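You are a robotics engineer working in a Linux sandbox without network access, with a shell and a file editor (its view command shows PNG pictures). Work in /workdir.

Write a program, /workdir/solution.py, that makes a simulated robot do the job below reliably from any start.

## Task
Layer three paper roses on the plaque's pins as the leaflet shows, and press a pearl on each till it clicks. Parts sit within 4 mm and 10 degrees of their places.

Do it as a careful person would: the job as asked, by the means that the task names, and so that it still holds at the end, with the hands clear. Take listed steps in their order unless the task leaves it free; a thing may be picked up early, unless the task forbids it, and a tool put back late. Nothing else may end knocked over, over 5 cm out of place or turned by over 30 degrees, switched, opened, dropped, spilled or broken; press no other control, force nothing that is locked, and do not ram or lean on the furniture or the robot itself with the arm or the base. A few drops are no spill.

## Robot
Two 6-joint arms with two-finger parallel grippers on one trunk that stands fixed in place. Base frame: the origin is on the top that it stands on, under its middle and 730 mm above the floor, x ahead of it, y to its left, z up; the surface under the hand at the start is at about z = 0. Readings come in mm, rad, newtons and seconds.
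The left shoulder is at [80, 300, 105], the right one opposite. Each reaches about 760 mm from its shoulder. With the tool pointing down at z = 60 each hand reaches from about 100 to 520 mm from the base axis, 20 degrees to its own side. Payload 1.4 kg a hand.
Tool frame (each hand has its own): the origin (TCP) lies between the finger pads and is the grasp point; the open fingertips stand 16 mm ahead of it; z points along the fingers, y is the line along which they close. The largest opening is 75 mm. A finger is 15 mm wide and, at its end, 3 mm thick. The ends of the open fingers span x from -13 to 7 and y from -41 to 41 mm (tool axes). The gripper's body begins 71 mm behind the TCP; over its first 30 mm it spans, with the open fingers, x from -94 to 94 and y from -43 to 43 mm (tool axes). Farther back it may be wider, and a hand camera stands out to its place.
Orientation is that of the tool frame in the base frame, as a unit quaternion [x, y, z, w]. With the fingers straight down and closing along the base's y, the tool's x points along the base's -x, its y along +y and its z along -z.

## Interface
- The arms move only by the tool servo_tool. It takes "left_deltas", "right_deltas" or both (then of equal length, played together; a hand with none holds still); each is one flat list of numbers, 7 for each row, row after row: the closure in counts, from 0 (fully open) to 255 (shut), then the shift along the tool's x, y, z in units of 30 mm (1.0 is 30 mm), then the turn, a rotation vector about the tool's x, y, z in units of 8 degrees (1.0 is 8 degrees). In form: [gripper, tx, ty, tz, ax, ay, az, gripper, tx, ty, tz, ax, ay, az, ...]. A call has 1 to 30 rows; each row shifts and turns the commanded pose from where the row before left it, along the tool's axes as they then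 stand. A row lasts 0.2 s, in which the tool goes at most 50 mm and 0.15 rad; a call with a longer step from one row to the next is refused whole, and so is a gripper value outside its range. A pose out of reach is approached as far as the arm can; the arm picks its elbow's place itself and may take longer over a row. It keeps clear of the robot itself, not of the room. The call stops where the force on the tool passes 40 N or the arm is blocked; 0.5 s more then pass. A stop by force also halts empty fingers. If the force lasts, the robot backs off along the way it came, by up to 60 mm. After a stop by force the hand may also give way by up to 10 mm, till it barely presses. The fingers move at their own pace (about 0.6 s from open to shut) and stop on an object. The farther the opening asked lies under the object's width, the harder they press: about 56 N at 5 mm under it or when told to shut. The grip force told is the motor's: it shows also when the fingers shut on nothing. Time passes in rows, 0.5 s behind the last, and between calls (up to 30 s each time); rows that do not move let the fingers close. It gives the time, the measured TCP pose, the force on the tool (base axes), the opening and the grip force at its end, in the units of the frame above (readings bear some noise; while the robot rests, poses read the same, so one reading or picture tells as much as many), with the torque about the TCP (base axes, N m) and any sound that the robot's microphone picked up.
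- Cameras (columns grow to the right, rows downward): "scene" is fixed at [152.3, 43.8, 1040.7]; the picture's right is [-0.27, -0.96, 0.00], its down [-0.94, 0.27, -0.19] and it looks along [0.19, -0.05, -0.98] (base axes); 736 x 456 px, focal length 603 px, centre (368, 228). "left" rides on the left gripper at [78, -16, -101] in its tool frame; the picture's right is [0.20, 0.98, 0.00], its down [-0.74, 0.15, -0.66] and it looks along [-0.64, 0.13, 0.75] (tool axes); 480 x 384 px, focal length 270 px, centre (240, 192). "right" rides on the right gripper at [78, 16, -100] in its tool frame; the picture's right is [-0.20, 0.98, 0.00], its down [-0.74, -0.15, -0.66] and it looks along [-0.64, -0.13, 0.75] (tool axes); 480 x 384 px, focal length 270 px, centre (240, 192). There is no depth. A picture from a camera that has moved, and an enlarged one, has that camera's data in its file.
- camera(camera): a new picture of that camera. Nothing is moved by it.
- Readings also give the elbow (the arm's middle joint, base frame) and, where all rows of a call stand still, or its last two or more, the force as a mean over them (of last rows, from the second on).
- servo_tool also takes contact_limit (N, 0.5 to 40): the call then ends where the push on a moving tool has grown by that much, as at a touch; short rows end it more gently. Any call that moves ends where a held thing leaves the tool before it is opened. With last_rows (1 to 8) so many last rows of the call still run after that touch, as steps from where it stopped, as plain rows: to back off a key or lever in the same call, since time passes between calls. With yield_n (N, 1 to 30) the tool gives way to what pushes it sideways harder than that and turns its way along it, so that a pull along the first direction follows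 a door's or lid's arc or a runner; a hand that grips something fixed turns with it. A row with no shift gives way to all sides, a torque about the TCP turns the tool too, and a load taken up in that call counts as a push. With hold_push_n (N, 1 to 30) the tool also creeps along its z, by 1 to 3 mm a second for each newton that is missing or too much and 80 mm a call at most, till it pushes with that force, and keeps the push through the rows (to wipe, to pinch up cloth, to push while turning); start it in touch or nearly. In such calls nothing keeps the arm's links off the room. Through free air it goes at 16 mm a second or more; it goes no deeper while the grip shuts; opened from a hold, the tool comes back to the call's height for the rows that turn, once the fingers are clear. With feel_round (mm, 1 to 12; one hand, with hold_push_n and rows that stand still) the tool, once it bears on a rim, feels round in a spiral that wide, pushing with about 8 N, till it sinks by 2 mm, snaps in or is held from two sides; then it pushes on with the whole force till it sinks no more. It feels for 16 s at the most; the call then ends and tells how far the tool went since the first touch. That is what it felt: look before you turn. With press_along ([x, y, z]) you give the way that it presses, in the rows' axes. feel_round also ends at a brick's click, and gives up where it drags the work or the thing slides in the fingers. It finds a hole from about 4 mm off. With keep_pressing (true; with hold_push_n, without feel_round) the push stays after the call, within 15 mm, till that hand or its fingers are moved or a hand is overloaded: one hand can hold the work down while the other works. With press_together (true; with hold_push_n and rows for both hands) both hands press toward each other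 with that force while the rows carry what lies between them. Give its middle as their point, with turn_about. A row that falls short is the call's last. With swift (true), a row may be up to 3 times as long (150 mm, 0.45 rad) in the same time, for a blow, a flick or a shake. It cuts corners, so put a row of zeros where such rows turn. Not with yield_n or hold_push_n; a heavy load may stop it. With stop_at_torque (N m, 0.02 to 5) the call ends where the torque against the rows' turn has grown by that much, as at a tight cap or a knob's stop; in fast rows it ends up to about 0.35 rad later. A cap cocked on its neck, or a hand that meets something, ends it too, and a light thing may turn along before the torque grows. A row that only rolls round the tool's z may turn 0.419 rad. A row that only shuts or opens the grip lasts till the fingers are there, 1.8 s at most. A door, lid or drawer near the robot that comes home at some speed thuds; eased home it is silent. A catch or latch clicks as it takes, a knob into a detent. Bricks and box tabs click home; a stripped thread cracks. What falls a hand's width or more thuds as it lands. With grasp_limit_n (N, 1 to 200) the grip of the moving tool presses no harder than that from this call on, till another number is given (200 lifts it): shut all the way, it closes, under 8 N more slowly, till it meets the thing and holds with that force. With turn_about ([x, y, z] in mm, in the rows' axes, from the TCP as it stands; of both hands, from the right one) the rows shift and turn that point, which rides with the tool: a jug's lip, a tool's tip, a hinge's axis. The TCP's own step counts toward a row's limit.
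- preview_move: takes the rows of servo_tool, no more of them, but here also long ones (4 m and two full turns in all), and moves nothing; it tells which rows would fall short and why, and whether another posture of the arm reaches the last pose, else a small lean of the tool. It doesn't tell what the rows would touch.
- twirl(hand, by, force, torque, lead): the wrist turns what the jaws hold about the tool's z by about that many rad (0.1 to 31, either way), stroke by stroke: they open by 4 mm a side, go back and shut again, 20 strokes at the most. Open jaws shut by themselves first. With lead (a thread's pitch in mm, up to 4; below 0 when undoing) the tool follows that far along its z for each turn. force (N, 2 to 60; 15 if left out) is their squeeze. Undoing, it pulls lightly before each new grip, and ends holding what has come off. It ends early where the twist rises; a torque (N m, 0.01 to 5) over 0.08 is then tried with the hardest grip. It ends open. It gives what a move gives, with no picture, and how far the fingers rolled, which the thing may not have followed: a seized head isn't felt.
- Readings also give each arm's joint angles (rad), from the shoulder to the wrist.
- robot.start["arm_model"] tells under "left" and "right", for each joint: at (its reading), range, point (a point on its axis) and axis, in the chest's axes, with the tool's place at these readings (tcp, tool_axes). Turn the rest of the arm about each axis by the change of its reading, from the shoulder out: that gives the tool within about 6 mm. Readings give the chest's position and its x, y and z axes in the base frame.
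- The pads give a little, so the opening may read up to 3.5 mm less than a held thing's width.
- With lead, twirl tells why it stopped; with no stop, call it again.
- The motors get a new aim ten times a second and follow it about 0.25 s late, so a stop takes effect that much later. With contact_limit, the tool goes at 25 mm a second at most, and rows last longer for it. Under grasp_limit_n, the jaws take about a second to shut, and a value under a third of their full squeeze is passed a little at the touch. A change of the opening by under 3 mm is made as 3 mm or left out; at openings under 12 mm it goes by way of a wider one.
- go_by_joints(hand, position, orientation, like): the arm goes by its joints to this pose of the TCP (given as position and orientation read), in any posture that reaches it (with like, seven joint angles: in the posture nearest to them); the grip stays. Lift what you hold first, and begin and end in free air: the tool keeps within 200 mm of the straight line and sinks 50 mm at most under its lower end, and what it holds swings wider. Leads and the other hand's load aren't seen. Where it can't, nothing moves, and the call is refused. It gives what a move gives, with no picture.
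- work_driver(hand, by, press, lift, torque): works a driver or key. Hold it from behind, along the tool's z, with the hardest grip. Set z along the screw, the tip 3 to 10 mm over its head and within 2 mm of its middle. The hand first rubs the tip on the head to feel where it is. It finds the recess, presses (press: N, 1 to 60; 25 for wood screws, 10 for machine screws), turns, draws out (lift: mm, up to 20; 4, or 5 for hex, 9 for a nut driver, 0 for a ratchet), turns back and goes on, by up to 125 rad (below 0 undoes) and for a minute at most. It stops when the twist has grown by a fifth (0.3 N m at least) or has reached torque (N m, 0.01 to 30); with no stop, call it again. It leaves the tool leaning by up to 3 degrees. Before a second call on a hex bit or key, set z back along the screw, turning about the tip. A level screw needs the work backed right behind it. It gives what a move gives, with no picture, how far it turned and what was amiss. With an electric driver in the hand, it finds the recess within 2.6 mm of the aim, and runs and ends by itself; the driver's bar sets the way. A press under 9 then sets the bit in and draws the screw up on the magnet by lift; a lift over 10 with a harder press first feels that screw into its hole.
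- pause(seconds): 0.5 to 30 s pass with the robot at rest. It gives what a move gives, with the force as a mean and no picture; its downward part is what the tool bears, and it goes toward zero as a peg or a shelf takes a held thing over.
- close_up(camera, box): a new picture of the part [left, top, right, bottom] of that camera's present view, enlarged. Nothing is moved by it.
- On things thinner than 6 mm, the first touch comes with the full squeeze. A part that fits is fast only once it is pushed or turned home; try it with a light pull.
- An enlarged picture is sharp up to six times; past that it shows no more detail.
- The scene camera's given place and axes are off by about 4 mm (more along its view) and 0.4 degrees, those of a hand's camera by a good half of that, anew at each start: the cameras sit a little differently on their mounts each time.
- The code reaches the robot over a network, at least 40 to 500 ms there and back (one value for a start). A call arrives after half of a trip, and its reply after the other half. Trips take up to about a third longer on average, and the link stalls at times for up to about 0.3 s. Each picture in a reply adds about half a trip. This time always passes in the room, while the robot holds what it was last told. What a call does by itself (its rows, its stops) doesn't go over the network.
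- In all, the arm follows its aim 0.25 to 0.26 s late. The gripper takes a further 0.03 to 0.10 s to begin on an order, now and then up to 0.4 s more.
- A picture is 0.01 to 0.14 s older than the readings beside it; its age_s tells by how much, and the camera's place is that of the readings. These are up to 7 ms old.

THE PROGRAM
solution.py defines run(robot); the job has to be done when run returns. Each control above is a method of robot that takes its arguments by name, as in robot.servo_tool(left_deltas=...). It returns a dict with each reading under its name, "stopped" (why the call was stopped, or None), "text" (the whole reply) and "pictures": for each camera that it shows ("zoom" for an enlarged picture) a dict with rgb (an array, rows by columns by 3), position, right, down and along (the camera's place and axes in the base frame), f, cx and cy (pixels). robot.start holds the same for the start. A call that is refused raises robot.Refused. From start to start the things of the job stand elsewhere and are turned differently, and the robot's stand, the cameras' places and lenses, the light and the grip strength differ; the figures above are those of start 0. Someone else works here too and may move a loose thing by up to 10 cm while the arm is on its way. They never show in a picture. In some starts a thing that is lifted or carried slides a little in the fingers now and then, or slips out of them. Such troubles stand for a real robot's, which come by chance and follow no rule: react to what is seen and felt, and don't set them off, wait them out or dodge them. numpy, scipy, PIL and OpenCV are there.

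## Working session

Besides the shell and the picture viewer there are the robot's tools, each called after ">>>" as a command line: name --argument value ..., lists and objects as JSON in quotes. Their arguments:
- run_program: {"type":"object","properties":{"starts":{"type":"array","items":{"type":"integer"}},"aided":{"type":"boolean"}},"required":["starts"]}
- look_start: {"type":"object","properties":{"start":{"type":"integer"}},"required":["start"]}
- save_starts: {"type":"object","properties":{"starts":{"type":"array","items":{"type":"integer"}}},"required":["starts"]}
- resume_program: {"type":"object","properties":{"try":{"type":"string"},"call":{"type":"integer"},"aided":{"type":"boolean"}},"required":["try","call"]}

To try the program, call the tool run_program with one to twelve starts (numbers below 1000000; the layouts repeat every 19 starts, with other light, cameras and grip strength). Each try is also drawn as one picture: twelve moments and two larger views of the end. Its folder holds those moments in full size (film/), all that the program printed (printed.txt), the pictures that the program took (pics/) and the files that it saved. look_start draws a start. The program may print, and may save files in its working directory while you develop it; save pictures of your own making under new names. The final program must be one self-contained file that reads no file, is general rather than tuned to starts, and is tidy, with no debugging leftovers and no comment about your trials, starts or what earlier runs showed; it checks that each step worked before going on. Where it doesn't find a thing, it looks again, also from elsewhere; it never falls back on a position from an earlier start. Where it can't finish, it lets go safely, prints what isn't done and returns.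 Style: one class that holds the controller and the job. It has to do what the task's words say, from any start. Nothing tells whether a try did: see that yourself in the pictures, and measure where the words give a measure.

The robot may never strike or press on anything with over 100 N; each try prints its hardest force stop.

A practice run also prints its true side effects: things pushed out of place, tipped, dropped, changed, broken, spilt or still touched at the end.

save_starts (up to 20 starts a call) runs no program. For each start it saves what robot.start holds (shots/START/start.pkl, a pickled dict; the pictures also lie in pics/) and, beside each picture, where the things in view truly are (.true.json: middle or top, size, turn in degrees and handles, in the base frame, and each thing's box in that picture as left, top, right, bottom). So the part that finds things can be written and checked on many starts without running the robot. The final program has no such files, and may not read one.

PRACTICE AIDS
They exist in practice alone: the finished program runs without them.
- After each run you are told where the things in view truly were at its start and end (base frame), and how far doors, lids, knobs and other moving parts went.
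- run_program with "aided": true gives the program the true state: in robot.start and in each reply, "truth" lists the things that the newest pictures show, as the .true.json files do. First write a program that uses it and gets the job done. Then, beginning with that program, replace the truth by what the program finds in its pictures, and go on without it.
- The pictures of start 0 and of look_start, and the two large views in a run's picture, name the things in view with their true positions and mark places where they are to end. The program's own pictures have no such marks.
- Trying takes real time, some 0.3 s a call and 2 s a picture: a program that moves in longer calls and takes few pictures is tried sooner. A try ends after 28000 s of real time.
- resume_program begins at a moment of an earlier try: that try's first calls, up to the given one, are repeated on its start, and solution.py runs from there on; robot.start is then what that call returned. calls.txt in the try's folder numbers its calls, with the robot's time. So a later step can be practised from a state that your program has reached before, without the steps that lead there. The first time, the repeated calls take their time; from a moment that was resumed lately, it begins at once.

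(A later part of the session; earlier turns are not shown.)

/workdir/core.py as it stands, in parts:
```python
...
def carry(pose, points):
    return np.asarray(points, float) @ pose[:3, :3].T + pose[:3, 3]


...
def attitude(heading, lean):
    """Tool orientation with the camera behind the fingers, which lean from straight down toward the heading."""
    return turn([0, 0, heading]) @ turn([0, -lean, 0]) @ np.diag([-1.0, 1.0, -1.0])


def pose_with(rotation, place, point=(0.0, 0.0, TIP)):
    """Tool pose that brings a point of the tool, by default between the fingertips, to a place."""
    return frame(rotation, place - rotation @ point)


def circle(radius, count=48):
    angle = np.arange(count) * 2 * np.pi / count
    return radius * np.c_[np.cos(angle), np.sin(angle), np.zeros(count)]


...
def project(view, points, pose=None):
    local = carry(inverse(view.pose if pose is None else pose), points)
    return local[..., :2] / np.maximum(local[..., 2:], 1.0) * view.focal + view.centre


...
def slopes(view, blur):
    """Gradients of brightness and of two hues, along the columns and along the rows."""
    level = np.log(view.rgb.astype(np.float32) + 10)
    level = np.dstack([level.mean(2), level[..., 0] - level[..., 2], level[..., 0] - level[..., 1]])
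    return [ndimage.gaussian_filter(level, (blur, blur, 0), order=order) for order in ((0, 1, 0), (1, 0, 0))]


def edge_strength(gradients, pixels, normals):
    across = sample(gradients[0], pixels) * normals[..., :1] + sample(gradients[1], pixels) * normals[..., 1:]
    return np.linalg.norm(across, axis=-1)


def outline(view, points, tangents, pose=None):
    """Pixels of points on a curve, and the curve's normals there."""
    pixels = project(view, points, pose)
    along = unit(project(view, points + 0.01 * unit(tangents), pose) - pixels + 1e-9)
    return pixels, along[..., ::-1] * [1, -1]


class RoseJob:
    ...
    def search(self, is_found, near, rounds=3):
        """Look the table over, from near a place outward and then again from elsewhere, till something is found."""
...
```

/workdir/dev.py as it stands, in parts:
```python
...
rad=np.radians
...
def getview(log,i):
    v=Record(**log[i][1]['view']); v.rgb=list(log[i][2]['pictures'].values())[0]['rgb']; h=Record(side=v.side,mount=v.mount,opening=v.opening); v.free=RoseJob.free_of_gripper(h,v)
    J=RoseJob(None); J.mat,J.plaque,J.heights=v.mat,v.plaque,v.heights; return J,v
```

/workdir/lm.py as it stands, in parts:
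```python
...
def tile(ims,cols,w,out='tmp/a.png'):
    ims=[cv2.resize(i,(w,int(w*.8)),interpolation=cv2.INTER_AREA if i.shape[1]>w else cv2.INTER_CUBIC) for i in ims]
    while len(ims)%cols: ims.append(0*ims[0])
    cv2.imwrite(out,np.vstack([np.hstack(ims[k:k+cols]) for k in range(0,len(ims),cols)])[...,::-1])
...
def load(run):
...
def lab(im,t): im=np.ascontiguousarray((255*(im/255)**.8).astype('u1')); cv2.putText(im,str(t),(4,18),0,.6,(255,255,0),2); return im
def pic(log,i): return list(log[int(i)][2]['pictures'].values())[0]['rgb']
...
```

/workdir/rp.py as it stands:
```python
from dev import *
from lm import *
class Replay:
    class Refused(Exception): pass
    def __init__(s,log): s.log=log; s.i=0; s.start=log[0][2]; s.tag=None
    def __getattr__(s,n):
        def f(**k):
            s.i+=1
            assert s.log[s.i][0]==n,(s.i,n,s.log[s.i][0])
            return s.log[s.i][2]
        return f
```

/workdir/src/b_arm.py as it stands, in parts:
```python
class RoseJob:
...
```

```bash
cd /workdir && cat > t50.py <<'E'
from rp import *
import re
log=load('018_start900')
class R: start=log[0][2]
J=RoseJob(R); H=J.hands['left']
print(H.points, H.limits)
rows=[]
for l in open('runs/018_start900/out.txt'):
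    if 'MAP' not in l: continue
    t=l.split('MAP')[1]; out,z,tw,lean=map(int,t.split()[:4])
    m=re.search(r'row ([\d, ]+) \(row (\d+): ([^;]*); short by ([\d.]+)',t)
    if not m: rows.append((out,z,tw,lean,None,'')); continue
    rs=[int(x) for x in m.group(1).split(',')]
    if 'body' in m.group(3): r=290-10*(rs[0]-1); rb=r+min(float(m.group(4)),10)
    else:
        tail=[x for x in rs if all(y in rs for y in range(x,24))]
        if not tail or tail[0]==rs[0]: continue
        r=290-10*(tail[0]-1); rb=r+5
    rows.append((out,z,tw,lean,rb,m.group(3)))
pickle.dump(rows,open('tmp/map.pkl','wb'))
for out,z,tw,lean,rb,why in rows:
    if rb is None: print(out,z,tw,lean,'free'); continue
    b=rad(out); P=pose_with(attitude(b+rad(tw),rad(lean)),np.r_[H.points[0,:2]+rb*np.array([np.cos(b),np.sin(b)]),z])
    f=np.r_[H.points[0,:2],0]
    c=carry(P,(78,-16,-101))-f; w=carry(P,(0,0,-150))-f
    print(out,z,tw,lean,'rb',rb,'cam',c.round(),'r',np.hypot(*c[:2]).round(),'| wrist',w.round(),why[:12])
E
python t50.py
```

```text
[[ 59.9 300.   64.2]
 [ 79.9 299.8 105.1]
 [191.6 298.5 344.3]
 [443.7 295.7 352.8]
 [482.3 295.3 278.3]
 [442.3 295.2 243.5]] [[-2.58  3.02]
 [-1.54  2.06]
 [ 0.03  3.05]
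 [-1.54  1.54]
 [ 0.03  3.11]
 [-2.06  2.06]]
0 14 0 36 rb 216.0 cam [ 84. -16.  63.] r 86.0 | wrist [118.   0. 148.] the arm woul
0 14 0 20 rb 208.0 cam [ 95. -16.  97.] r 96.0 | wrist [151.   0. 170.] the arm woul
0 14 0 0 rb 160 cam [ 82. -16. 131.] r 84.0 | wrist [160.   0. 180.] the arm woul
0 14 0 -20 rb 115.0 cam [ 82. -16. 151.] r 83.0 | wrist [172.   0. 170.] the arm woul
0 14 0 -36 rb 75 cam [ 81. -16. 155.] r 82.0 | wrist [173.   0. 148.] joint 4 at i
0 14 45 36 rb 140.0 cam [  58. -105.   63.] r 120.0 | wrist [ 71. -69. 148.] the arm woul
0 14 45 20 rb 130.0 cam [ 61. -91.  97.] r 110.0 | wrist [ 90. -40. 170.] the arm woul
0 14 45 0 rb 100 cam [ 56. -66. 131.] r 87.0 | wrist [100.   0. 180.] the arm woul
0 14 45 -20 free
0 14 45 -36 free
0 14 90 20 rb 130 cam [ 146. -113.   97.] r 185.0 | wrist [130. -57. 170.] the arm woul
0 14 90 0 rb 130 cam [146. -78. 131.] r 166.0 | wrist [130.   0. 180.] the arm woul
0 14 90 -20 rb 126.0 cam [142. -33. 151.] r 146.0 | wrist [126.  57. 170.] the arm woul
0 14 90 -36 rb 110.0 cam [126.   6. 155.] r 126.0 | wrist [110.  98. 148.] the arm woul
0 14 -60 36 rb 140.0 cam [ 60. 106.  63.] r 122.0 | wrist [ 91.  85. 148.] the arm woul
0 14 -60 20 rb 139.0 cam [68. 90. 97.] r 113.0 | wrist [111.  49. 170.] the arm woul
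0 14 -60 0 rb 120 cam [ 67.  60. 131.] r 90.0 | wrist [120.   0. 180.] the arm woul
0 14 -60 -20 rb 100 cam [ 70.  21. 151.] r 73.0 | wrist [128. -49. 170.] the arm woul
0 14 -60 -36 rb 98.0 cam [ 87. -13. 155.] r 88.0 | wrist [147. -85. 148.] the arm woul
0 46 0 36 rb 225.0 cam [ 93. -16.  95.] r 94.0 | wrist [127.   0. 180.] the arm woul
0 46 0 20 rb 199.0 cam [ 86. -16. 129.] r 87.0 | wrist [142.   0. 202.] the arm woul
0 46 0 0 rb 146.0 cam [ 68. -16. 163.] r 70.0 | wrist [146.   0. 212.] the arm woul
0 46 0 -20 rb 98.0 cam [ 65. -16. 183.] r 67.0 | wrist [155.   0. 202.] the arm woul
0 46 0 -36 rb 75 cam [ 81. -16. 187.] r 82.0 | wrist [173.   0. 180.] joint 4 at i
0 46 45 36 rb 144.0 cam [  62. -105.   95.] r 122.0 | wrist [ 75. -69. 180.] the arm woul
0 46 45 20 rb 125.0 cam [ 56. -91. 129.] r 107.0 | wrist [ 85. -40. 202.] the arm woul
0 46 45 0 rb 100 cam [ 56. -66. 163.] r 87.0 | wrist [100.   0. 212.] the arm woul
0 46 45 -20 rb 80.0 cam [ 68. -35. 183.] r 76.0 | wrist [120.  40. 202.] the arm woul
0 46 45 -36 rb 75 cam [ 90.  -7. 187.] r 91.0 | wrist [144.  69. 180.] joint 4 at i
0 46 90 20 rb 129.0 cam [ 145. -113.  129.] r 184.0 | wrist [129. -57. 202.] the arm woul
0 46 90 0 rb 130.0 cam [146. -78. 163.] r 166.0 | wrist [130.   0. 212.] the arm woul
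0 46 90 -20 rb 125.0 cam [141. -33. 183.] r 145.0 | wrist [125.  57. 202.] the arm woul
0 46 90 -36 rb 119.0 cam [135.   6. 187.] r 135.0 | wrist [119.  98. 180.] the arm woul
0 46 -60 36 rb 147.0 cam [ 67. 106.  95.] r 126.0 | wrist [ 98.  85. 180.] the arm woul
0 46 -60 20 rb 139.0 cam [ 68.  90. 129.] r 113.0 | wrist [111.  49. 202.] the arm woul
0 46 -60 0 rb 120.0 cam [ 67.  60. 163.] r 90.0 | wrist [120.   0. 212.] the arm woul
0 46 -60 -20 rb 100.0 cam [ 70.  21. 183.] r 73.0 | wrist [128. -49. 202.] the arm woul
0 46 -60 -36 rb 85.0 cam [ 74. -13. 187.] r 75.0 | wrist [134. -85. 180.] the arm woul
0 90 0 36 rb 215.0 cam [ 83. -16. 139.] r 85.0 | wrist [117.   0. 224.] the arm woul
0 90 0 20 rb 160 cam [ 47. -16. 173.] r 49.0 | wrist [103.   0. 246.] the arm woul
0 90 0 0 rb 100.0 cam [ 22. -16. 207.] r 27.0 | wrist [100.   0. 256.] the arm woul
0 90 0 -20 rb 75 cam [ 42. -16. 227.] r 45.0 | wrist [132.   0. 246.] joint 4 at i
0 90 45 36 rb 120.0 cam [  38. -105.  139.] r 111.0 | wrist [ 51. -69. 224.] the arm woul
0 90 45 20 rb 100 cam [ 31. -91. 173.] r 97.0 | wrist [ 60. -40. 246.] the arm woul
0 90 45 0 rb 100.0 cam [ 56. -66. 207.] r 87.0 | wrist [100.   0. 256.] the arm woul
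0 90 45 -20 rb 96.0 cam [ 84. -35. 227.] r 91.0 | wrist [136.  40. 246.] the arm woul
0 90 90 20 rb 114.0 cam [ 130. -113.  173.] r 172.0 | wrist [114. -57. 246.] the arm woul
0 90 90 0 rb 114.0 cam [130. -78. 207.] r 152.0 | wrist [114.   0. 256.] the arm woul
0 90 90 -20 rb 109.0 cam [125. -33. 227.] r 129.0 | wrist [109.  57. 246.] the arm woul
0 90 90 -36 rb 109.0 cam [125.   6. 231.] r 125.0 | wrist [109.  98. 224.] the arm woul
0 90 -60 36 rb 125.0 cam [ 45. 106. 139.] r 115.0 | wrist [ 76.  85. 224.] the arm woul
0 90 -60 20 rb 116.0 cam [ 45.  90. 173.] r 101.0 | wrist [ 88.  49. 246.] the arm woul
0 90 -60 0 rb 109.0 cam [ 56.  60. 207.] r 82.0 | wrist [109.   0. 256.] the arm woul
0 90 -60 -20 rb 104.0 cam [ 74.  21. 227.] r 76.0 | wrist [132. -49. 246.] the arm woul
0 90 -60 -36 rb 95 cam [ 84. -13. 231.] r 85.0 | wrist [144. -85. 224.] joint 4 at i
-60 14 0 36 rb 259.0 cam [  50. -118.   63.] r 128.0 | wrist [  81. -140.  148.] the arm woul
-60 14 0 20 rb 208.0 cam [ 33. -90.  97.] r 96.0 | wrist [  76. -131.  170.] the arm woul
-60 14 0 0 rb 160 cam [ 27. -79. 131.] r 84.0 | wrist [  80. -139.  180.] the arm woul
-60 14 0 -20 rb 114.0 cam [ 27. -78. 151.] r 82.0 | wrist [  85. -148.  170.] the arm woul
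-60 14 0 -36 rb 95 cam [ 36. -95. 155.] r 102.0 | wrist [  96. -167.  148.] joint 4 at i
-60 14 45 36 rb 145.0 cam [ -59. -107.   63.] r 122.0 | wrist [ -22. -100.  148.] the arm woul
-60 14 45 20 rb 130 cam [-49. -99.  97.] r 110.0 | wrist [ 10. -98. 170.] the arm woul
-60 14 45 0 rb 104.0 cam [-27. -85. 131.] r 90.0 | wrist [ 52. -90. 180.] the arm woul
-60 14 45 -20 rb 79.0 cam [  3. -75. 151.] r 75.0 | wrist [ 94. -83. 170.] the arm woul
-60 14 45 -36 rb 74.0 cam [ 38. -81. 155.] r 90.0 | wrist [131. -89. 148.] the arm woul
-60 14 90 36 rb 164.0 cam [ -24. -222.   63.] r 223.0 | wrist [  -3. -191.  148.] the arm woul
-60 14 90 20 rb 157.0 cam [ -12. -206.   97.] r 207.0 | wrist [  29. -164.  170.] the arm woul
-60 14 90 0 rb 148.0 cam [  14. -181.  131.] r 182.0 | wrist [  74. -128.  180.] the arm woul
-60 14 90 -20 rb 134.0 cam [  46. -147.  151.] r 154.0 | wrist [116. -88. 170.] the arm woul
-60 14 90 -36 rb 125.0 cam [  75. -119.  155.] r 141.0 | wrist [147. -59. 148.] the arm woul
-60 14 -60 36 rb 156.0 cam [130. -13.  63.] r 131.0 | wrist [127. -51. 148.] the arm woul
-60 14 -60 20 rb 156.0 cam [121. -29.  97.] r 124.0 | wrist [106. -86. 170.] the arm woul
-60 14 -60 0 rb 150 cam [100. -54. 131.] r 114.0 | wrist [  75. -130.  180.] the arm woul
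-60 14 -60 -20 rb 146.0 cam [ 76. -90. 151.] r 117.0 | wrist [  45. -176.  170.] the arm woul
-60 14 -60 -36 rb 146.0 cam [  56. -123.  155.] r 136.0 | wrist [  24. -211.  148.] the arm woul
-60 46 0 36 rb 226.0 cam [ 33. -90.  95.] r 95.0 | wrist [  64. -111.  180.] the arm woul
-60 46 0 20 rb 198.0 cam [ 28. -81. 129.] r 86.0 | wrist [  71. -122.  202.] the arm woul
-60 46 0 0 rb 145.0 cam [ 20. -66. 163.] r 69.0 | wrist [  72. -126.  212.] the arm woul
-60 46 0 -20 rb 110 cam [ 25. -74. 183.] r 78.0 | wrist [  83. -144.  202.] the arm woul
-60 46 0 -36 rb 105 cam [  41. -104.  187.] r 112.0 | wrist [ 101. -175.  180.] joint 4 at i
-60 46 45 36 rb 145.0 cam [ -59. -107.   95.] r 122.0 | wrist [ -22. -100.  180.] the arm woul
-60 46 45 20 rb 125.0 cam [-51. -94. 129.] r 107.0 | wrist [  8. -94. 202.] the arm woul
-60 46 45 0 rb 104.0 cam [-27. -85. 163.] r 90.0 | wrist [ 52. -90. 212.] the arm woul
-60 46 45 -20 rb 84.0 cam [  6. -80. 183.] r 80.0 | wrist [ 97. -87. 202.] the arm woul
-60 46 45 -36 rb 85 cam [ 44. -91. 187.] r 101.0 | wrist [137. -99. 180.] joint 4 at i
-60 46 90 20 rb 140 cam [ -20. -192.  129.] r 193.0 | wrist [  21. -150.  202.] the arm woul
-60 46 90 0 rb 139.0 cam [  10. -173.  163.] r 174.0 | wrist [  70. -120.  212.] the arm woul
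-60 46 90 -20 rb 138.0 cam [  48. -150.  183.] r 158.0 | wrist [118. -91. 202.] the arm woul
-60 46 90 -36 rb 136.0 cam [  81. -129.  187.] r 152.0 | wrist [153. -69. 180.] the arm woul
-60 46 -60 36 rb 148.0 cam [126.  -6.  95.] r 126.0 | wrist [123. -44. 180.] the arm woul
-60 46 -60 20 rb 144.0 cam [115. -19. 129.] r 116.0 | wrist [100. -76. 202.] the arm woul
-60 46 -60 0 rb 140 cam [ 95. -46. 163.] r 106.0 | wrist [  70. -121.  212.] the arm woul
-60 46 -60 -20 rb 140 cam [ 73. -84. 183.] r 111.0 | wrist [  42. -170.  202.] the arm woul
-60 46 -60 -36 rb 140 cam [  53. -118.  187.] r 130.0 | wrist [  21. -206.  180.] the arm woul
-60 90 0 36 rb 215.0 cam [ 28. -80. 139.] r 85.0 | wrist [  59. -102.  224.] the arm woul
-60 90 0 20 rb 160 cam [  9. -48. 173.] r 49.0 | wrist [ 52. -89. 246.] the arm woul
-60 90 0 0 rb 99.0 cam [ -3. -26. 207.] r 26.0 | wrist [ 50. -86. 256.] the arm woul
-60 90 0 -20 rb 75 cam [  7. -44. 227.] r 45.0 | wrist [  66. -114.  246.] joint 4 at i
-60 90 45 36 rb 120.0 cam [-72. -85. 139.] r 111.0 | wrist [-34. -79. 224.] the arm woul
-60 90 45 20 rb 100 cam [-64. -73. 173.] r 97.0 | wrist [ -5. -72. 246.] the arm woul
-60 90 45 0 rb 100.0 cam [-29. -82. 207.] r 87.0 | wrist [ 50. -87. 256.] the arm woul
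-60 90 45 -20 rb 96.0 cam [ 12. -90. 227.] r 91.0 | wrist [103. -98. 246.] the arm woul
-60 90 90 20 rb 114.0 cam [ -33. -169.  173.] r 172.0 | wrist [   8. -127.  246.] the arm woul
-60 90 90 0 rb 110 cam [  -5. -148.  207.] r 148.0 | wrist [ 55. -95. 256.] the arm woul
-60 90 90 -20 rb 109.0 cam [  34. -125.  227.] r 129.0 | wrist [104. -66. 246.] the arm woul
-60 90 90 -36 rb 109.0 cam [  67. -105.  231.] r 125.0 | wrist [139. -46. 224.] the arm woul
-60 90 -60 36 rb 125.0 cam [115.  14. 139.] r 115.0 | wrist [111. -24. 224.] the arm woul
-60 90 -60 20 rb 116.0 cam [101.   6. 173.] r 101.0 | wrist [ 86. -51. 246.] the arm woul
-60 90 -60 0 rb 109.0 cam [ 80. -19. 207.] r 82.0 | wrist [ 55. -94. 256.] the arm woul
-60 90 -60 -20 rb 104.0 cam [ 55. -53. 227.] r 76.0 | wrist [  24. -139.  246.] the arm woul
-60 90 -60 -36 rb 95 cam [ 31. -79. 231.] r 85.0 | wrist [  -1. -167.  224.] joint 4 at i
```

```bash
cd /workdir && cat > t51.py <<'E'
from rp import *
import json
rows=pickle.load(open('tmp/map.pkl','rb'))
def cap(p,top=105): return np.linalg.norm(np.maximum(p-(0,0,top),(-np.inf,-np.inf,0)),axis=-1)
res=[]
for out,z,tw,lean,rb,why in rows:
    if rb is None or 'body' not in why: continue
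    b=rad(out); P=pose_with(attitude(b+rad(tw),rad(lean)),np.r_[rb*np.array([np.cos(b),np.sin(b)]),z])
    res.append((out,z,tw,lean,rb,cap(carry(P,(78,0,-101))).round(),cap(carry(P,[(x,y,-80) for x in(-94,94) for y in(-43,43)])).min().round(),cap(carry(P,(0,0,0))).round()))
for r in sorted(res,key=lambda r:-r[5])[:70]: print(r)
# distances in the layouts
for d in sorted(glob.glob('shots/*'),key=lambda s:int(s.split('/')[1]))[:19]:
    t=json.load(open(glob.glob(d+'/pics/*scene.true.json')[0]))
    t=t if isinstance(t,list) else t.get('things',t)
    if d.endswith('/0'): print(t[:3])
    P=np.array([ (e.get('middle') or e.get('top'))[:2] for e in t if any(k in e['name'] for k in('layer','pearl'))])
    r=np.min([np.linalg.norm(P-(60,s*300),axis=1) for s in(1,-1)],0)
    print(d,len(P),np.sort(r).round()[[0,1,2,-3,-2,-1]],[ (e['name'],(e.get('middle') or e.get('top'))[:2]) for e in t if 'mat' in e['name']])
E
python t51.py
```

```text
(-60, 14, 90, 36, 164.0, np.float64(210.0), np.float64(130.0), np.float64(164.0))
(-60, 14, 90, 20, 157.0, np.float64(194.0), np.float64(131.0), np.float64(157.0))
(-60, 46, 90, 20, 140, np.float64(182.0), np.float64(128.0), np.float64(140.0))
(0, 90, 90, 20, 114.0, np.float64(175.0), np.float64(140.0), np.float64(114.0))
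(-60, 90, 90, 20, 114.0, np.float64(175.0), np.float64(140.0), np.float64(114.0))
(0, 46, 90, 20, 129.0, np.float64(173.0), np.float64(120.0), np.float64(129.0))
(0, 14, 90, 20, 130, np.float64(172.0), np.float64(108.0), np.float64(130.0))
(0, 90, 90, 0, 114.0, np.float64(172.0), np.float64(143.0), np.float64(114.0))
(-60, 46, 90, 0, 139.0, np.float64(170.0), np.float64(139.0), np.float64(139.0))
(-60, 14, 90, 0, 148.0, np.float64(169.0), np.float64(141.0), np.float64(148.0))
(-60, 90, 90, 0, 110, np.float64(169.0), np.float64(141.0), np.float64(110.0))
(0, 90, 90, -20, 109.0, np.float64(167.0), np.float64(138.0), np.float64(109.0))
(-60, 90, 90, -20, 109.0, np.float64(167.0), np.float64(138.0), np.float64(109.0))
(0, 90, 90, -36, 109.0, np.float64(166.0), np.float64(137.0), np.float64(109.0))
(-60, 90, 90, -36, 109.0, np.float64(166.0), np.float64(137.0), np.float64(109.0))
(-60, 46, -60, -36, 140, np.float64(165.0), np.float64(119.0), np.float64(145.0))
(0, 46, 90, 0, 130.0, np.float64(162.0), np.float64(133.0), np.float64(130.0))
(-60, 46, 90, -20, 138.0, np.float64(162.0), np.float64(127.0), np.float64(138.0))
(-60, 46, 90, -36, 136.0, np.float64(159.0), np.float64(120.0), np.float64(136.0))
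(-60, 14, -60, -36, 146.0, np.float64(157.0), np.float64(108.0), np.float64(151.0))
(0, 14, 90, 0, 130, np.float64(154.0), np.float64(128.0), np.float64(130.0))
(0, 90, -60, -20, 104.0, np.float64(152.0), np.float64(117.0), np.float64(107.0))
(-60, 90, -60, -20, 104.0, np.float64(152.0), np.float64(117.0), np.float64(107.0))
(0, 46, 90, -20, 125.0, np.float64(151.0), np.float64(118.0), np.float64(125.0))
(-60, 46, -60, -20, 140, np.float64(149.0), np.float64(102.0), np.float64(143.0))
(-60, 14, 90, -20, 134.0, np.float64(145.0), np.float64(111.0), np.float64(134.0))
(-60, 14, -60, 36, 156.0, np.float64(145.0), np.float64(107.0), np.float64(152.0))
(0, 46, 90, -36, 119.0, np.float64(144.0), np.float64(108.0), np.float64(119.0))
(0, 90, 45, -20, 96.0, np.float64(144.0), np.float64(111.0), np.float64(100.0))
(-60, 90, 45, -20, 96.0, np.float64(144.0), np.float64(111.0), np.float64(100.0))
(0, 90, -60, 0, 109.0, np.float64(141.0), np.float64(104.0), np.float64(109.0))
(-60, 46, -60, 36, 148.0, np.float64(141.0), np.float64(103.0), np.float64(144.0))
(-60, 90, -60, 0, 109.0, np.float64(141.0), np.float64(104.0), np.float64(109.0))
(0, 46, -60, 36, 147.0, np.float64(140.0), np.float64(103.0), np.float64(143.0))
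(-60, 14, -60, 20, 156.0, np.float64(140.0), np.float64(102.0), np.float64(153.0))
(-60, 14, -60, -20, 146.0, np.float64(140.0), np.float64(91.0), np.float64(149.0))
(0, 14, 90, -20, 126.0, np.float64(138.0), np.float64(105.0), np.float64(126.0))
(0, 14, -60, 36, 140.0, np.float64(136.0), np.float64(100.0), np.float64(136.0))
(-60, 14, 90, -36, 125.0, np.float64(135.0), np.float64(94.0), np.float64(125.0))
(-60, 46, -60, 0, 140, np.float64(135.0), np.float64(90.0), np.float64(140.0))
(-60, 46, -60, 20, 144.0, np.float64(134.0), np.float64(95.0), np.float64(141.0))
(0, 90, -60, 36, 125.0, np.float64(133.0), np.float64(96.0), np.float64(121.0))
(0, 90, -60, 20, 116.0, np.float64(133.0), np.float64(96.0), np.float64(113.0))
(-60, 14, -60, 0, 150, np.float64(133.0), np.float64(89.0), np.float64(150.0))
(-60, 90, -60, 36, 125.0, np.float64(133.0), np.float64(96.0), np.float64(121.0))
(-60, 90, -60, 20, 116.0, np.float64(133.0), np.float64(96.0), np.float64(113.0))
(0, 46, -60, 20, 139.0, np.float64(130.0), np.float64(93.0), np.float64(136.0))
(0, 14, -60, 20, 139.0, np.float64(128.0), np.float64(93.0), np.float64(136.0))
(-60, 14, 0, 36, 259.0, np.float64(127.0), np.float64(134.0), np.float64(250.0))
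(0, 90, 45, 0, 100.0, np.float64(124.0), np.float64(89.0), np.float64(100.0))
(-60, 90, 45, 0, 100.0, np.float64(124.0), np.float64(89.0), np.float64(100.0))
(0, 14, 90, -36, 110.0, np.float64(121.0), np.float64(81.0), np.float64(110.0))
(0, 46, -60, 0, 120.0, np.float64(120.0), np.float64(79.0), np.float64(120.0))
(0, 46, -60, -36, 85.0, np.float64(120.0), np.float64(83.0), np.float64(90.0))
(0, 46, -60, -20, 100.0, np.float64(117.0), np.float64(77.0), np.float64(103.0))
(0, 14, -60, -36, 98.0, np.float64(112.0), np.float64(66.0), np.float64(103.0))
(0, 14, -60, 0, 120, np.float64(109.0), np.float64(70.0), np.float64(120.0))
(-60, 46, 0, -20, 110, np.float64(109.0), np.float64(94.0), np.float64(115.0))
(0, 90, 45, 20, 100, np.float64(107.0), np.float64(72.0), np.float64(96.0))
(-60, 14, 45, 36, 145.0, np.float64(107.0), np.float64(67.0), np.float64(139.0))
(-60, 46, 45, 36, 145.0, np.float64(107.0), np.float64(67.0), np.float64(139.0))
(-60, 90, 45, 20, 100, np.float64(107.0), np.float64(72.0), np.float64(96.0))
(0, 46, 45, 36, 144.0, np.float64(106.0), np.float64(66.0), np.float64(138.0))
(0, 14, 45, 36, 140.0, np.float64(104.0), np.float64(65.0), np.float64(134.0))
(0, 90, 0, 0, 100.0, np.float64(104.0), np.float64(92.0), np.float64(100.0))
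(-60, 90, 0, 0, 99.0, np.float64(104.0), np.float64(92.0), np.float64(99.0))
(0, 90, 45, 36, 120.0, np.float64(103.0), np.float64(64.0), np.float64(114.0))
(-60, 90, 45, 36, 120.0, np.float64(103.0), np.float64(64.0), np.float64(114.0))
(0, 46, 0, -20, 98.0, np.float64(101.0), np.float64(88.0), np.float64(103.0))
(-60, 46, 45, -20, 84.0, np.float64(101.0), np.float64(66.0), np.float64(88.0))
[{'name': 'green leaf layer', 'centre': [537.0, 308.0, 16.0], 'size': [58.0, 58.0, 14.0], 'yaw': 82.0, 'tilt': 0, 'foot_top_z': [9.0, 23.0]}, {'name': 'green leaf layer', 'centre': [245.0, -120.0, 16.0], 'size': [58.0, 58.0, 14.0], 'yaw': -76.0, 'tilt': 0, 'foot_top_z': [9.0, 23.0], 'box': [423, 254, 456, 286]}, {'name': 'green leaf layer', 'centre': [509.0, -179.0, 16.0], 'size': [58.0, 58.0, 14.0], 'yaw': 47.0, 'tilt': 0, 'foot_top_z': [9.0, 23.0], 'box': [413, 104, 444, 134]}]Traceback (most recent call last):
  File "/workdir/t51.py", line 16, in <module>
    P=np.array([ (e.get('middle') or e.get('top'))[:2] for e in t if any(k in e['name'] for k in('layer','pearl'))])
                 ~~~~~~~~~~~~~~~~~~~~~~~~~~~~~~~~~^^^^
TypeError: 'NoneType' object is not subscriptable
```

```bash
cd /workdir && cat > t51.py <<'E'
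from rp import *
import json
for d in sorted(glob.glob('shots/*'),key=lambda s:int(s.split('/')[1]))[:19]:
    t=json.load(open(glob.glob(d+'/pics/*scene.true.json')[0]))
    t=t if isinstance(t,list) else t.get('things',t)
    if d.endswith('/0'): print(set(e['name'] for e in t))
    c=lambda e:(e.get('centre') or e.get('top'))
    P=np.array([ c(e)[:2] for e in t if any(k in e['name'] for k in('layer','pearl'))])
    r=np.min([np.linalg.norm(P-(60,s*300),axis=1) for s in(1,-1)],0)
    print(d,len(P),np.sort(r).round()[[0,1,2,-3,-2,-1]],P.min(0),P.max(0),[ (e['name'][:8],c(e)) for e in t if not any(k in e['name'] for k in('layer','pearl','leaflet'))])
E
python t51.py
```

```text
{'teal t-shirt', 'medium yellow petal layer', 'medium pink petal layer', 'large teal petal layer', 'large yellow petal layer', 'small teal petal layer', 'medium teal petal layer', 'large pink petal layer', 'green leaf layer', 'small yellow petal layer', 'pearl cap', 'small pink petal layer'}
shots/0 15 [174. 237. 258. 477. 480. 490.] [ 202. -294.] [537. 308.] [('teal t-s', [338.0, -450.0, 33.0])]
shots/1 15 [152. 223. 246. 509. 519. 530.] [ 161. -352.] [523. 359.] [('wooden h', [499.0, -460.0, 9.0])]
shots/2 15 [173. 180. 289. 508. 523. 534.] [ 211. -238.] [535. 396.] [('teal t-s', [338.0, -450.0, 33.0])]
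shots/3 15 [207. 248. 289. 465. 495. 541.] [ 233. -265.] [534. 417.] [('teal t-s', [338.0, -450.0, 33.0])]
shots/4 15 [173. 227. 265. 491. 509. 510.] [ 199. -367.] [521. 318.] [('wooden h', [499.0, -460.0, 9.0])]
shots/5 15 [156. 201. 253. 491. 506. 512.] [ 211. -369.] [530. 343.] [('wooden h', [499.0, -460.0, 9.0])]
shots/6 14 [148. 197. 267. 397. 407. 461.] [ 180. -258.] [426. 470.] [('wooden h', [399.0, -360.0, 9.0]), ('teal t-s', [238.0, -400.0, 33.0])]
shots/7 15 [211. 246. 260. 491. 493. 515.] [ 212. -402.] [526. 291.] [('wooden h', [499.0, -510.0, 9.0])]
shots/8 13 [198. 290. 327. 465. 469. 501.] [ 257. -258.] [526. 490.] [('teal t-s', [338.0, -400.0, 33.0]), ('wooden h', [499.0, -360.0, 9.0]), ('brown pr', [380.0, 100.0, 5.0])]
shots/9 15 [261. 262. 265. 489. 499. 531.] [ 268. -406.] [530. 336.] [('wooden h', [499.0, -510.0, 9.0])]
shots/10 15 [165. 177. 335. 496. 499. 519.] [ 185. -440.] [559. 242.] [('brown pr', [380.0, -100.0, 5.0])]
shots/11 15 [178. 232. 267. 458. 491. 509.] [ 210. -209.] [548. 475.] [('teal t-s', [338.0, -400.0, 33.0])]
shots/12 15 [263. 347. 357. 484. 494. 563.] [ 208. -366.] [537. 291.] [('brown pr', [380.0, -100.0, 5.0])]
shots/13 15 [122. 186. 255. 470. 474. 489.] [ 140. -407.] [549. 274.] [('brown pr', [380.0, -100.0, 5.0])]
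shots/14 15 [131. 198. 208. 505. 508. 532.] [ 184. -322.] [551. 285.] [('wooden h', [499.0, -460.0, 9.0])]
shots/15 15 [182. 207. 221. 501. 528. 555.] [ 225. -332.] [537. 317.] [('wooden h', [499.0, -460.0, 9.0])]
shots/16 15 [200. 257. 258. 500. 513. 542.] [ 158. -331.] [525. 364.] [('wooden h', [499.0, -460.0, 9.0])]
shots/17 15 [226. 244. 255. 518. 534. 548.] [ 202. -352.] [553. 293.] [('wooden h', [499.0, -510.0, 9.0])]
shots/18 14 [155. 224. 250. 487. 528. 569.] [ 201. -262.] [555. 389.] [('wooden h', [499.0, -460.0, 9.0]), ('teal t-s', [338.0, -500.0, 33.0])]
```

```bash
cd /workdir && python - <<'E'
import json,glob
t=json.load(open(glob.glob('shots/6/pics/*scene.true.json')[0]))
t=t if isinstance(t,list) else t.get('things',t)
for e in t:
    if 'layer' not in e['name'] and 'pearl' not in e['name']: print(e)
E
grep -v "found\|unnamed" runs/018_start901/out.txt | cut -c1-230; grep -v "found\|unnamed" runs/018_start903/out.txt | cut -c1-230
```

```text
{'name': 'wooden heart', 'centre': [399.0, -360.0, 9.0], 'size': [45.0, 40.0, 18.0], 'yaw': -75.0, 'tilt': 0, 'foot_top_z': [0.0, 18.0], 'box': [673, 376, 713, 408]}
{'name': 'teal t-shirt', 'centre': [238.0, -400.0, 33.0], 'corners': [[126.0, -364.0, 12.0], [221.0, -479.0, 70.0], [332.0, -459.0, 4.0], [303.0, -301.0, 11.0]], 'top_z': 104.0, 'own_corners': [[159.0, -347.0, 2.0], [334.0, -327.0, 5.0], [305.0, -395.0, 1.0], [216.0, -403.0, 1.0]], 'lies_open': 0.18, 'neck': [302.0, -417.0, 2.0], 'box': [575, 399, 733, 456]}
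[ 28    59]    plaque True [ 0.17 -1.75  0.07] ([70, 51], 121)
[ 82   155]   inspect True medium yellow [ 377.  -248.3   16. ] tilt 0 az 0 n2 q[1.   0.92 0.   0.  ]
[ 86   167]   pick True opening 35.2
[ 94   192] DROPPED medium at [ 430. -190.] ['medium yellow [ 405.  -193.3   19.7] tilt 46 az -170 n1 q[1.   0.93 0.   0.  ]']
[112   230]   inspect True large yellow [267.9 290.1  16. ] tilt 0 az 0 n2 q[0.99 0.93 0.04 0.  ]
[115   239]   pick True opening 45.6
[119   256]    !! servo_tool None ['heard: thud']
[123   265] DROPPED large at [470. 410.] ['large yellow [441.6 404.5  18.8] tilt 28 az -87 n1 q[0.86 0.95 0.   0.  ]']
[141   304]   inspect False leaf green [ 313.2 -211.5   16. ] tilt 0 az 0 n1 q[0.98 0.91 0.   0.  ]
[141   304]   pick False opening 72.0
[147   320]   inspect False medium pink [536.4 333.3  26.9] tilt 88 az 106 n1 q[1. 0. 0. 0.]
[147   320]   pick False opening 51.2
[152   329]   inspect True large teal [430.4 339.   16. ] tilt 0 az 0 n2 q[0.99 0.91 0.   0.  ]
[155   340]   pick True opening 46.0
[159   357]    !! servo_tool None ['heard: thud']
[164   366] DROPPED large at [430. 310.] ['medium pink [535.4 329.8  16. ] tilt 0 az 0 n1 q[0.99 0.96 0.   0.  ]', 'large teal [404.2 309.7  17.9] tilt 18 az -4 n1 q[0.99 0.92 0.   0.  ]']
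[181   406]   inspect True leaf green [ 312.9 -211.3   16. ] tilt 0 az 0 n2 q[1.  0.9 0.  0. ]
[184   416]   pick True opening 57.2
[185   420] TROUBLE RuntimeError('a pose is out of reach') []
[185   420] done [0, 0, 0] cpu 20.0
[ 28    46]    plaque True [1.86 0.33 1.48] ([70, 52], 122)
[ 77   113]   inspect True small pink [ 436.8 -113.    16. ] tilt 0 az 0 n2 q[0.98 0.94 0.   0.  ]
[ 80   120]   pick True opening 24.1
[ 84   137]    !! servo_tool None ['heard: thud']
[ 88   146] DROPPED small at [ 470. -150.] ['small pink [ 449.8 -158.3   19. ] tilt 41 az 79 n1 q[0.99 0.92 0.   0.  ]']
[105   173]   inspect True medium yellow [ 242.8 -267.3   16. ] tilt 0 az 0 n2 q[0.99 0.92 0.01 0.  ]
[111   184]   pick True opening 35.0
[115   198]    !! servo_tool None ['heard: thud']
[119   207] DROPPED medium at [ 410. -370.] ['medium yellow [ 395.  -367.8   19.2] tilt 43 az 131 n1 q[0.99 0.89 0.   0.  ]']
[137   236]   inspect True large yellow [194.4 181.5   7. ] tilt 0 az 0 n2 q[0.99 0.92 0.   0.  ]
[143   247]   pick True opening 45.8
[144   251] TROUBLE RuntimeError('a pose is out of reach') []
[145   252]   put_down
[154   263]   put at [265.69  73.18  20.58]
[159   277]   inspect True small teal [ 515.1 -226.8   16. ] tilt 0 az 0 n2 q[0.98 0.92 0.   0.  ]
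[165   289]   pick True opening 24.1
[169   305]    !! servo_tool None ['heard: thud']
[173   314] DROPPED small at [ 470. -230.] ['small teal [ 449.2 -233.6   19.1] tilt 44 az 64 n1 q[0.99 0.93 0.   0.  ]']
[192   349]   inspect True medium pink [457.5  64.1  16. ] tilt 0 az 0 n2 q[0.99 0.92 0.   0.  ]
[198   361]   pick True opening 35.3
[203   379]    !! servo_tool None ['heard: thud']
[208   388] DROPPED medium at [390. 110.] ['medium pink [376.3 118.7  21. ] tilt 55 az -111 n1 q[1.   0.83 0.09 0.  ]']
[225   416]   inspect True large yellow [270.7  70.1  16. ] tilt 0 az 0 n2 q[0.99 0.93 0.   0.  ]
[229   424]   pick True opening 45.1
[234   442]    !! servo_tool None ['heard: thud']
[238   451] DROPPED large at [430.  70.] ['large yellow [406.9  87.9  17.5] tilt 15 az 41 n1 q[0.88 0.94 0.01 0.  ]']
[251   470] done [0, 0, 0] cpu 19.86
```

```bash
cd /workdir && ls runs/018_start901 runs/018_start901/film | head -40; cat > t52.py <<'E'
from rp import *
ims=[]
for run in ('018_start901','018_start903'):
    log=load(run)
    k=0
    for i,(n,kw,r) in enumerate(log):
        if n=='close_up' and kw.get('tag') and kw['tag'][0]=='dropped' and kw['view']['why']=='flips':
            if k%4<3: ims.append(lab(pic(log,i),f'{run[-3:]} {i} {kw["tag"][1]}'))
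            k+=1
tile(ims,6,300)
E
python t52.py
```

```text
runs/018_start901:
calls.txt
film
film.png
log.stream
out.txt
pics
printed.txt
solution.py

runs/018_start901/film:
00_0s.png
01_27s.png
02_47s.png
03_73s.png
04_91s.png
05_120s.png
06_154s.png
07_192s.png
08_231s.png
09_291s.png
10_352s.png
11_420s.png
```

View /workdir/tmp/a.png

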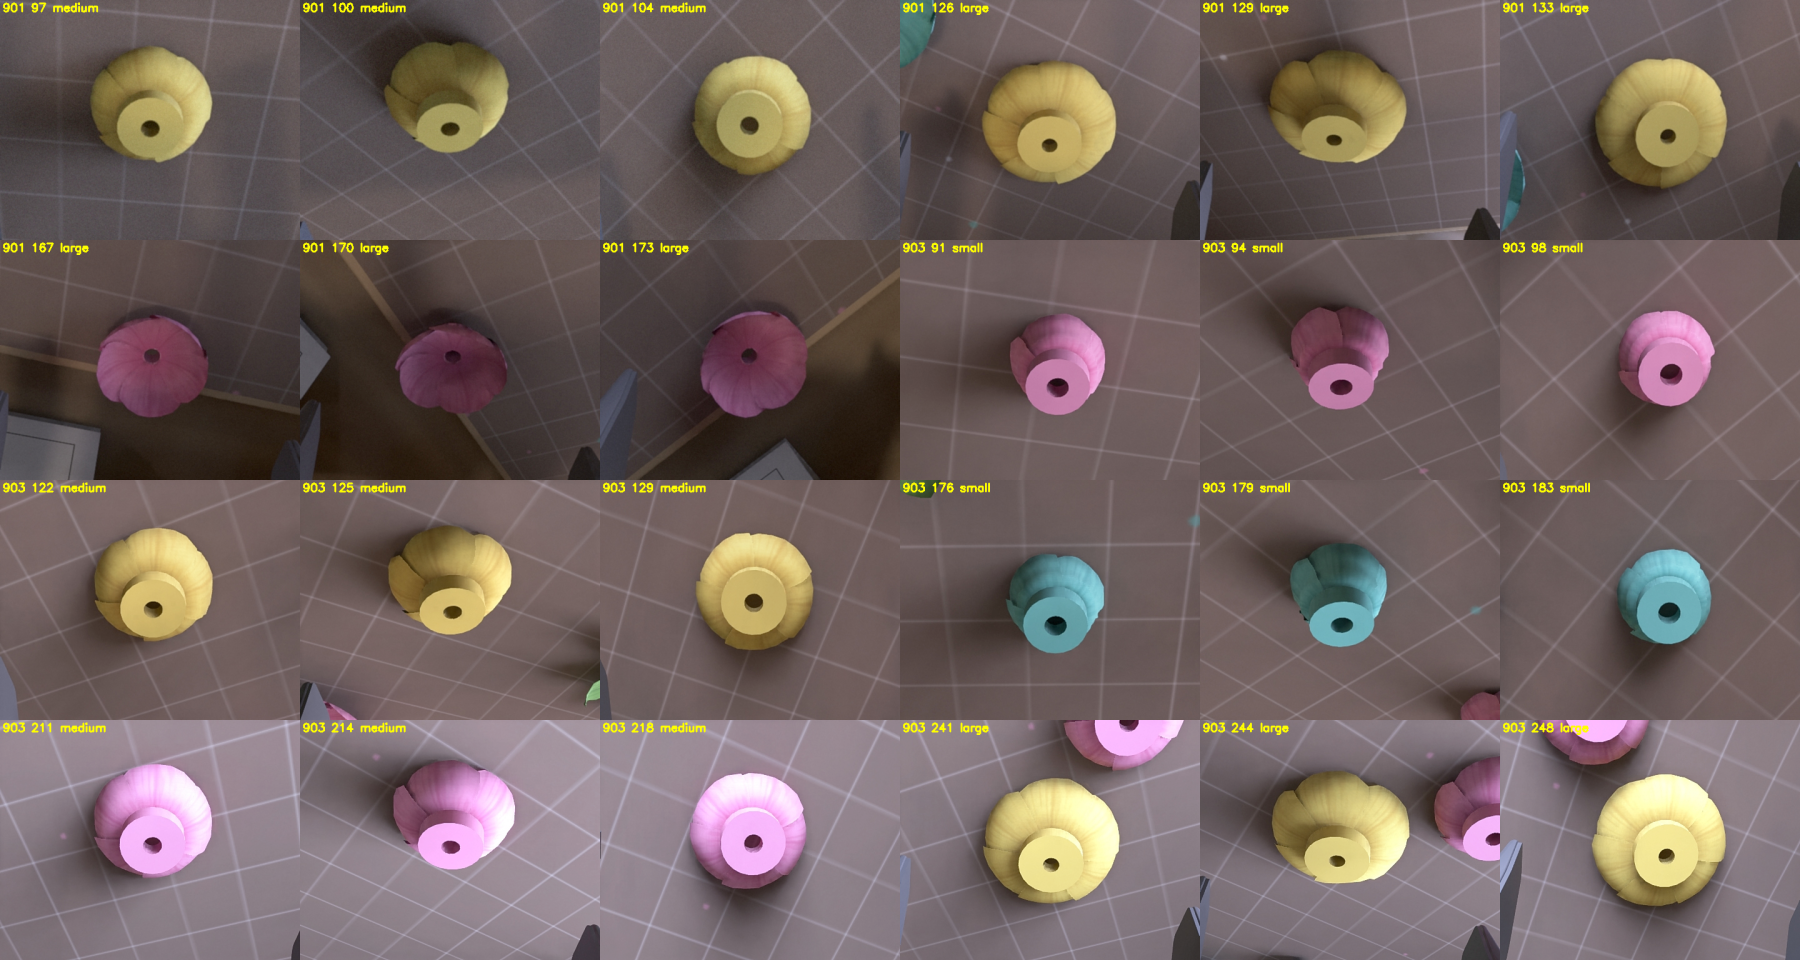

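```bash
cd /workdir && cat > t53.py <<'E'
from rp import *
sets=[]
for run in ('018_start901','018_start903'):
    log=load(run); vs=[]
    for i,(n,kw,r) in enumerate(log):
        if n=='close_up' and kw.get('tag') and kw['tag'][0]=='dropped' and kw['view']['why']=='flips':
            J,v=getview(log,i); vs.append(v)
            if len(vs)==4: sets.append((run,i,kw['tag'][1],J,vs)); vs=[]
sets=[s for s in sets if not(s[0].endswith('901') and s[1]>160)]
pickle.dump([(a,b,c,(J.mat,J.plaque),vs) for a,b,c,J,vs in sets],open('tmp/down.pkl','wb'))
ims=[]
for run,i,kind,J,vs in sets:
    for v in vs: v.slopes=slopes(v,1.3)
    sp=circle(1)
    def sc(c,r): return np.mean([np.sqrt(edge_strength(v.slopes,*outline(v,c[:,None]+r*sp,np.cross(UP,sp)+0*c[:,None]))).mean(1) for v in vs],0)
    c0=vs[0].point*[1,1,0]+[0,0,23]
    c=c0+np.mgrid[-12:12.1:.4,-12:12.1:.4,0:1].reshape(3,-1).T; c0=c[sc(c,2.55).argmax()]
    c=c0+np.mgrid[-1:1.1:.2,-1:1.1:.2,-2:2.1:.25].reshape(3,-1).T; c0=c[sc(c,2.55).argmax()]
    rs=np.arange(5,13,.1); e=[sc(c0[None],r)[0] for r in rs]
    print(run,i,kind,c0,'disc r',rs[np.argmax(e)].round(2),np.max(e)/np.median(e))
    for v in vs[:3]:
        im=v.rgb.copy()
        for r,h in ((rs[np.argmax(e)],0),)+PROFILES[kind]:
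            for p in project(v,c0+circle(r,60)-h*UP): cv2.circle(im,tuple(p.round().astype(int)),1,(255,0,0) if h else (0,255,0),-1)
        ims.append(im)
tile(ims[:9]+ims[-3:],4,450)
E
python t53.py
```

```text
018_start901 107 medium [ 405.45 -193.74   23.  ] disc r 9.1 2.330609195574399
018_start901 136 large [447.6 407.3  23. ] disc r 10.5 5.435431564943639
018_start903 101 small [ 453.95 -156.34   23.25] disc r 7.5 4.1819576631444395
018_start903 132 medium [ 395.6  -367.39   23.  ] disc r 9.0 2.825982525000534
018_start903 186 small [ 453.42 -232.56   23.  ] disc r 7.5 3.919366512412718
018_start903 221 medium [376.7  119.06  23.  ] disc r 9.1 2.451929502694895
018_start903 251 large [412.07  86.33  23.  ] disc r 10.4 9.81743118382114
```

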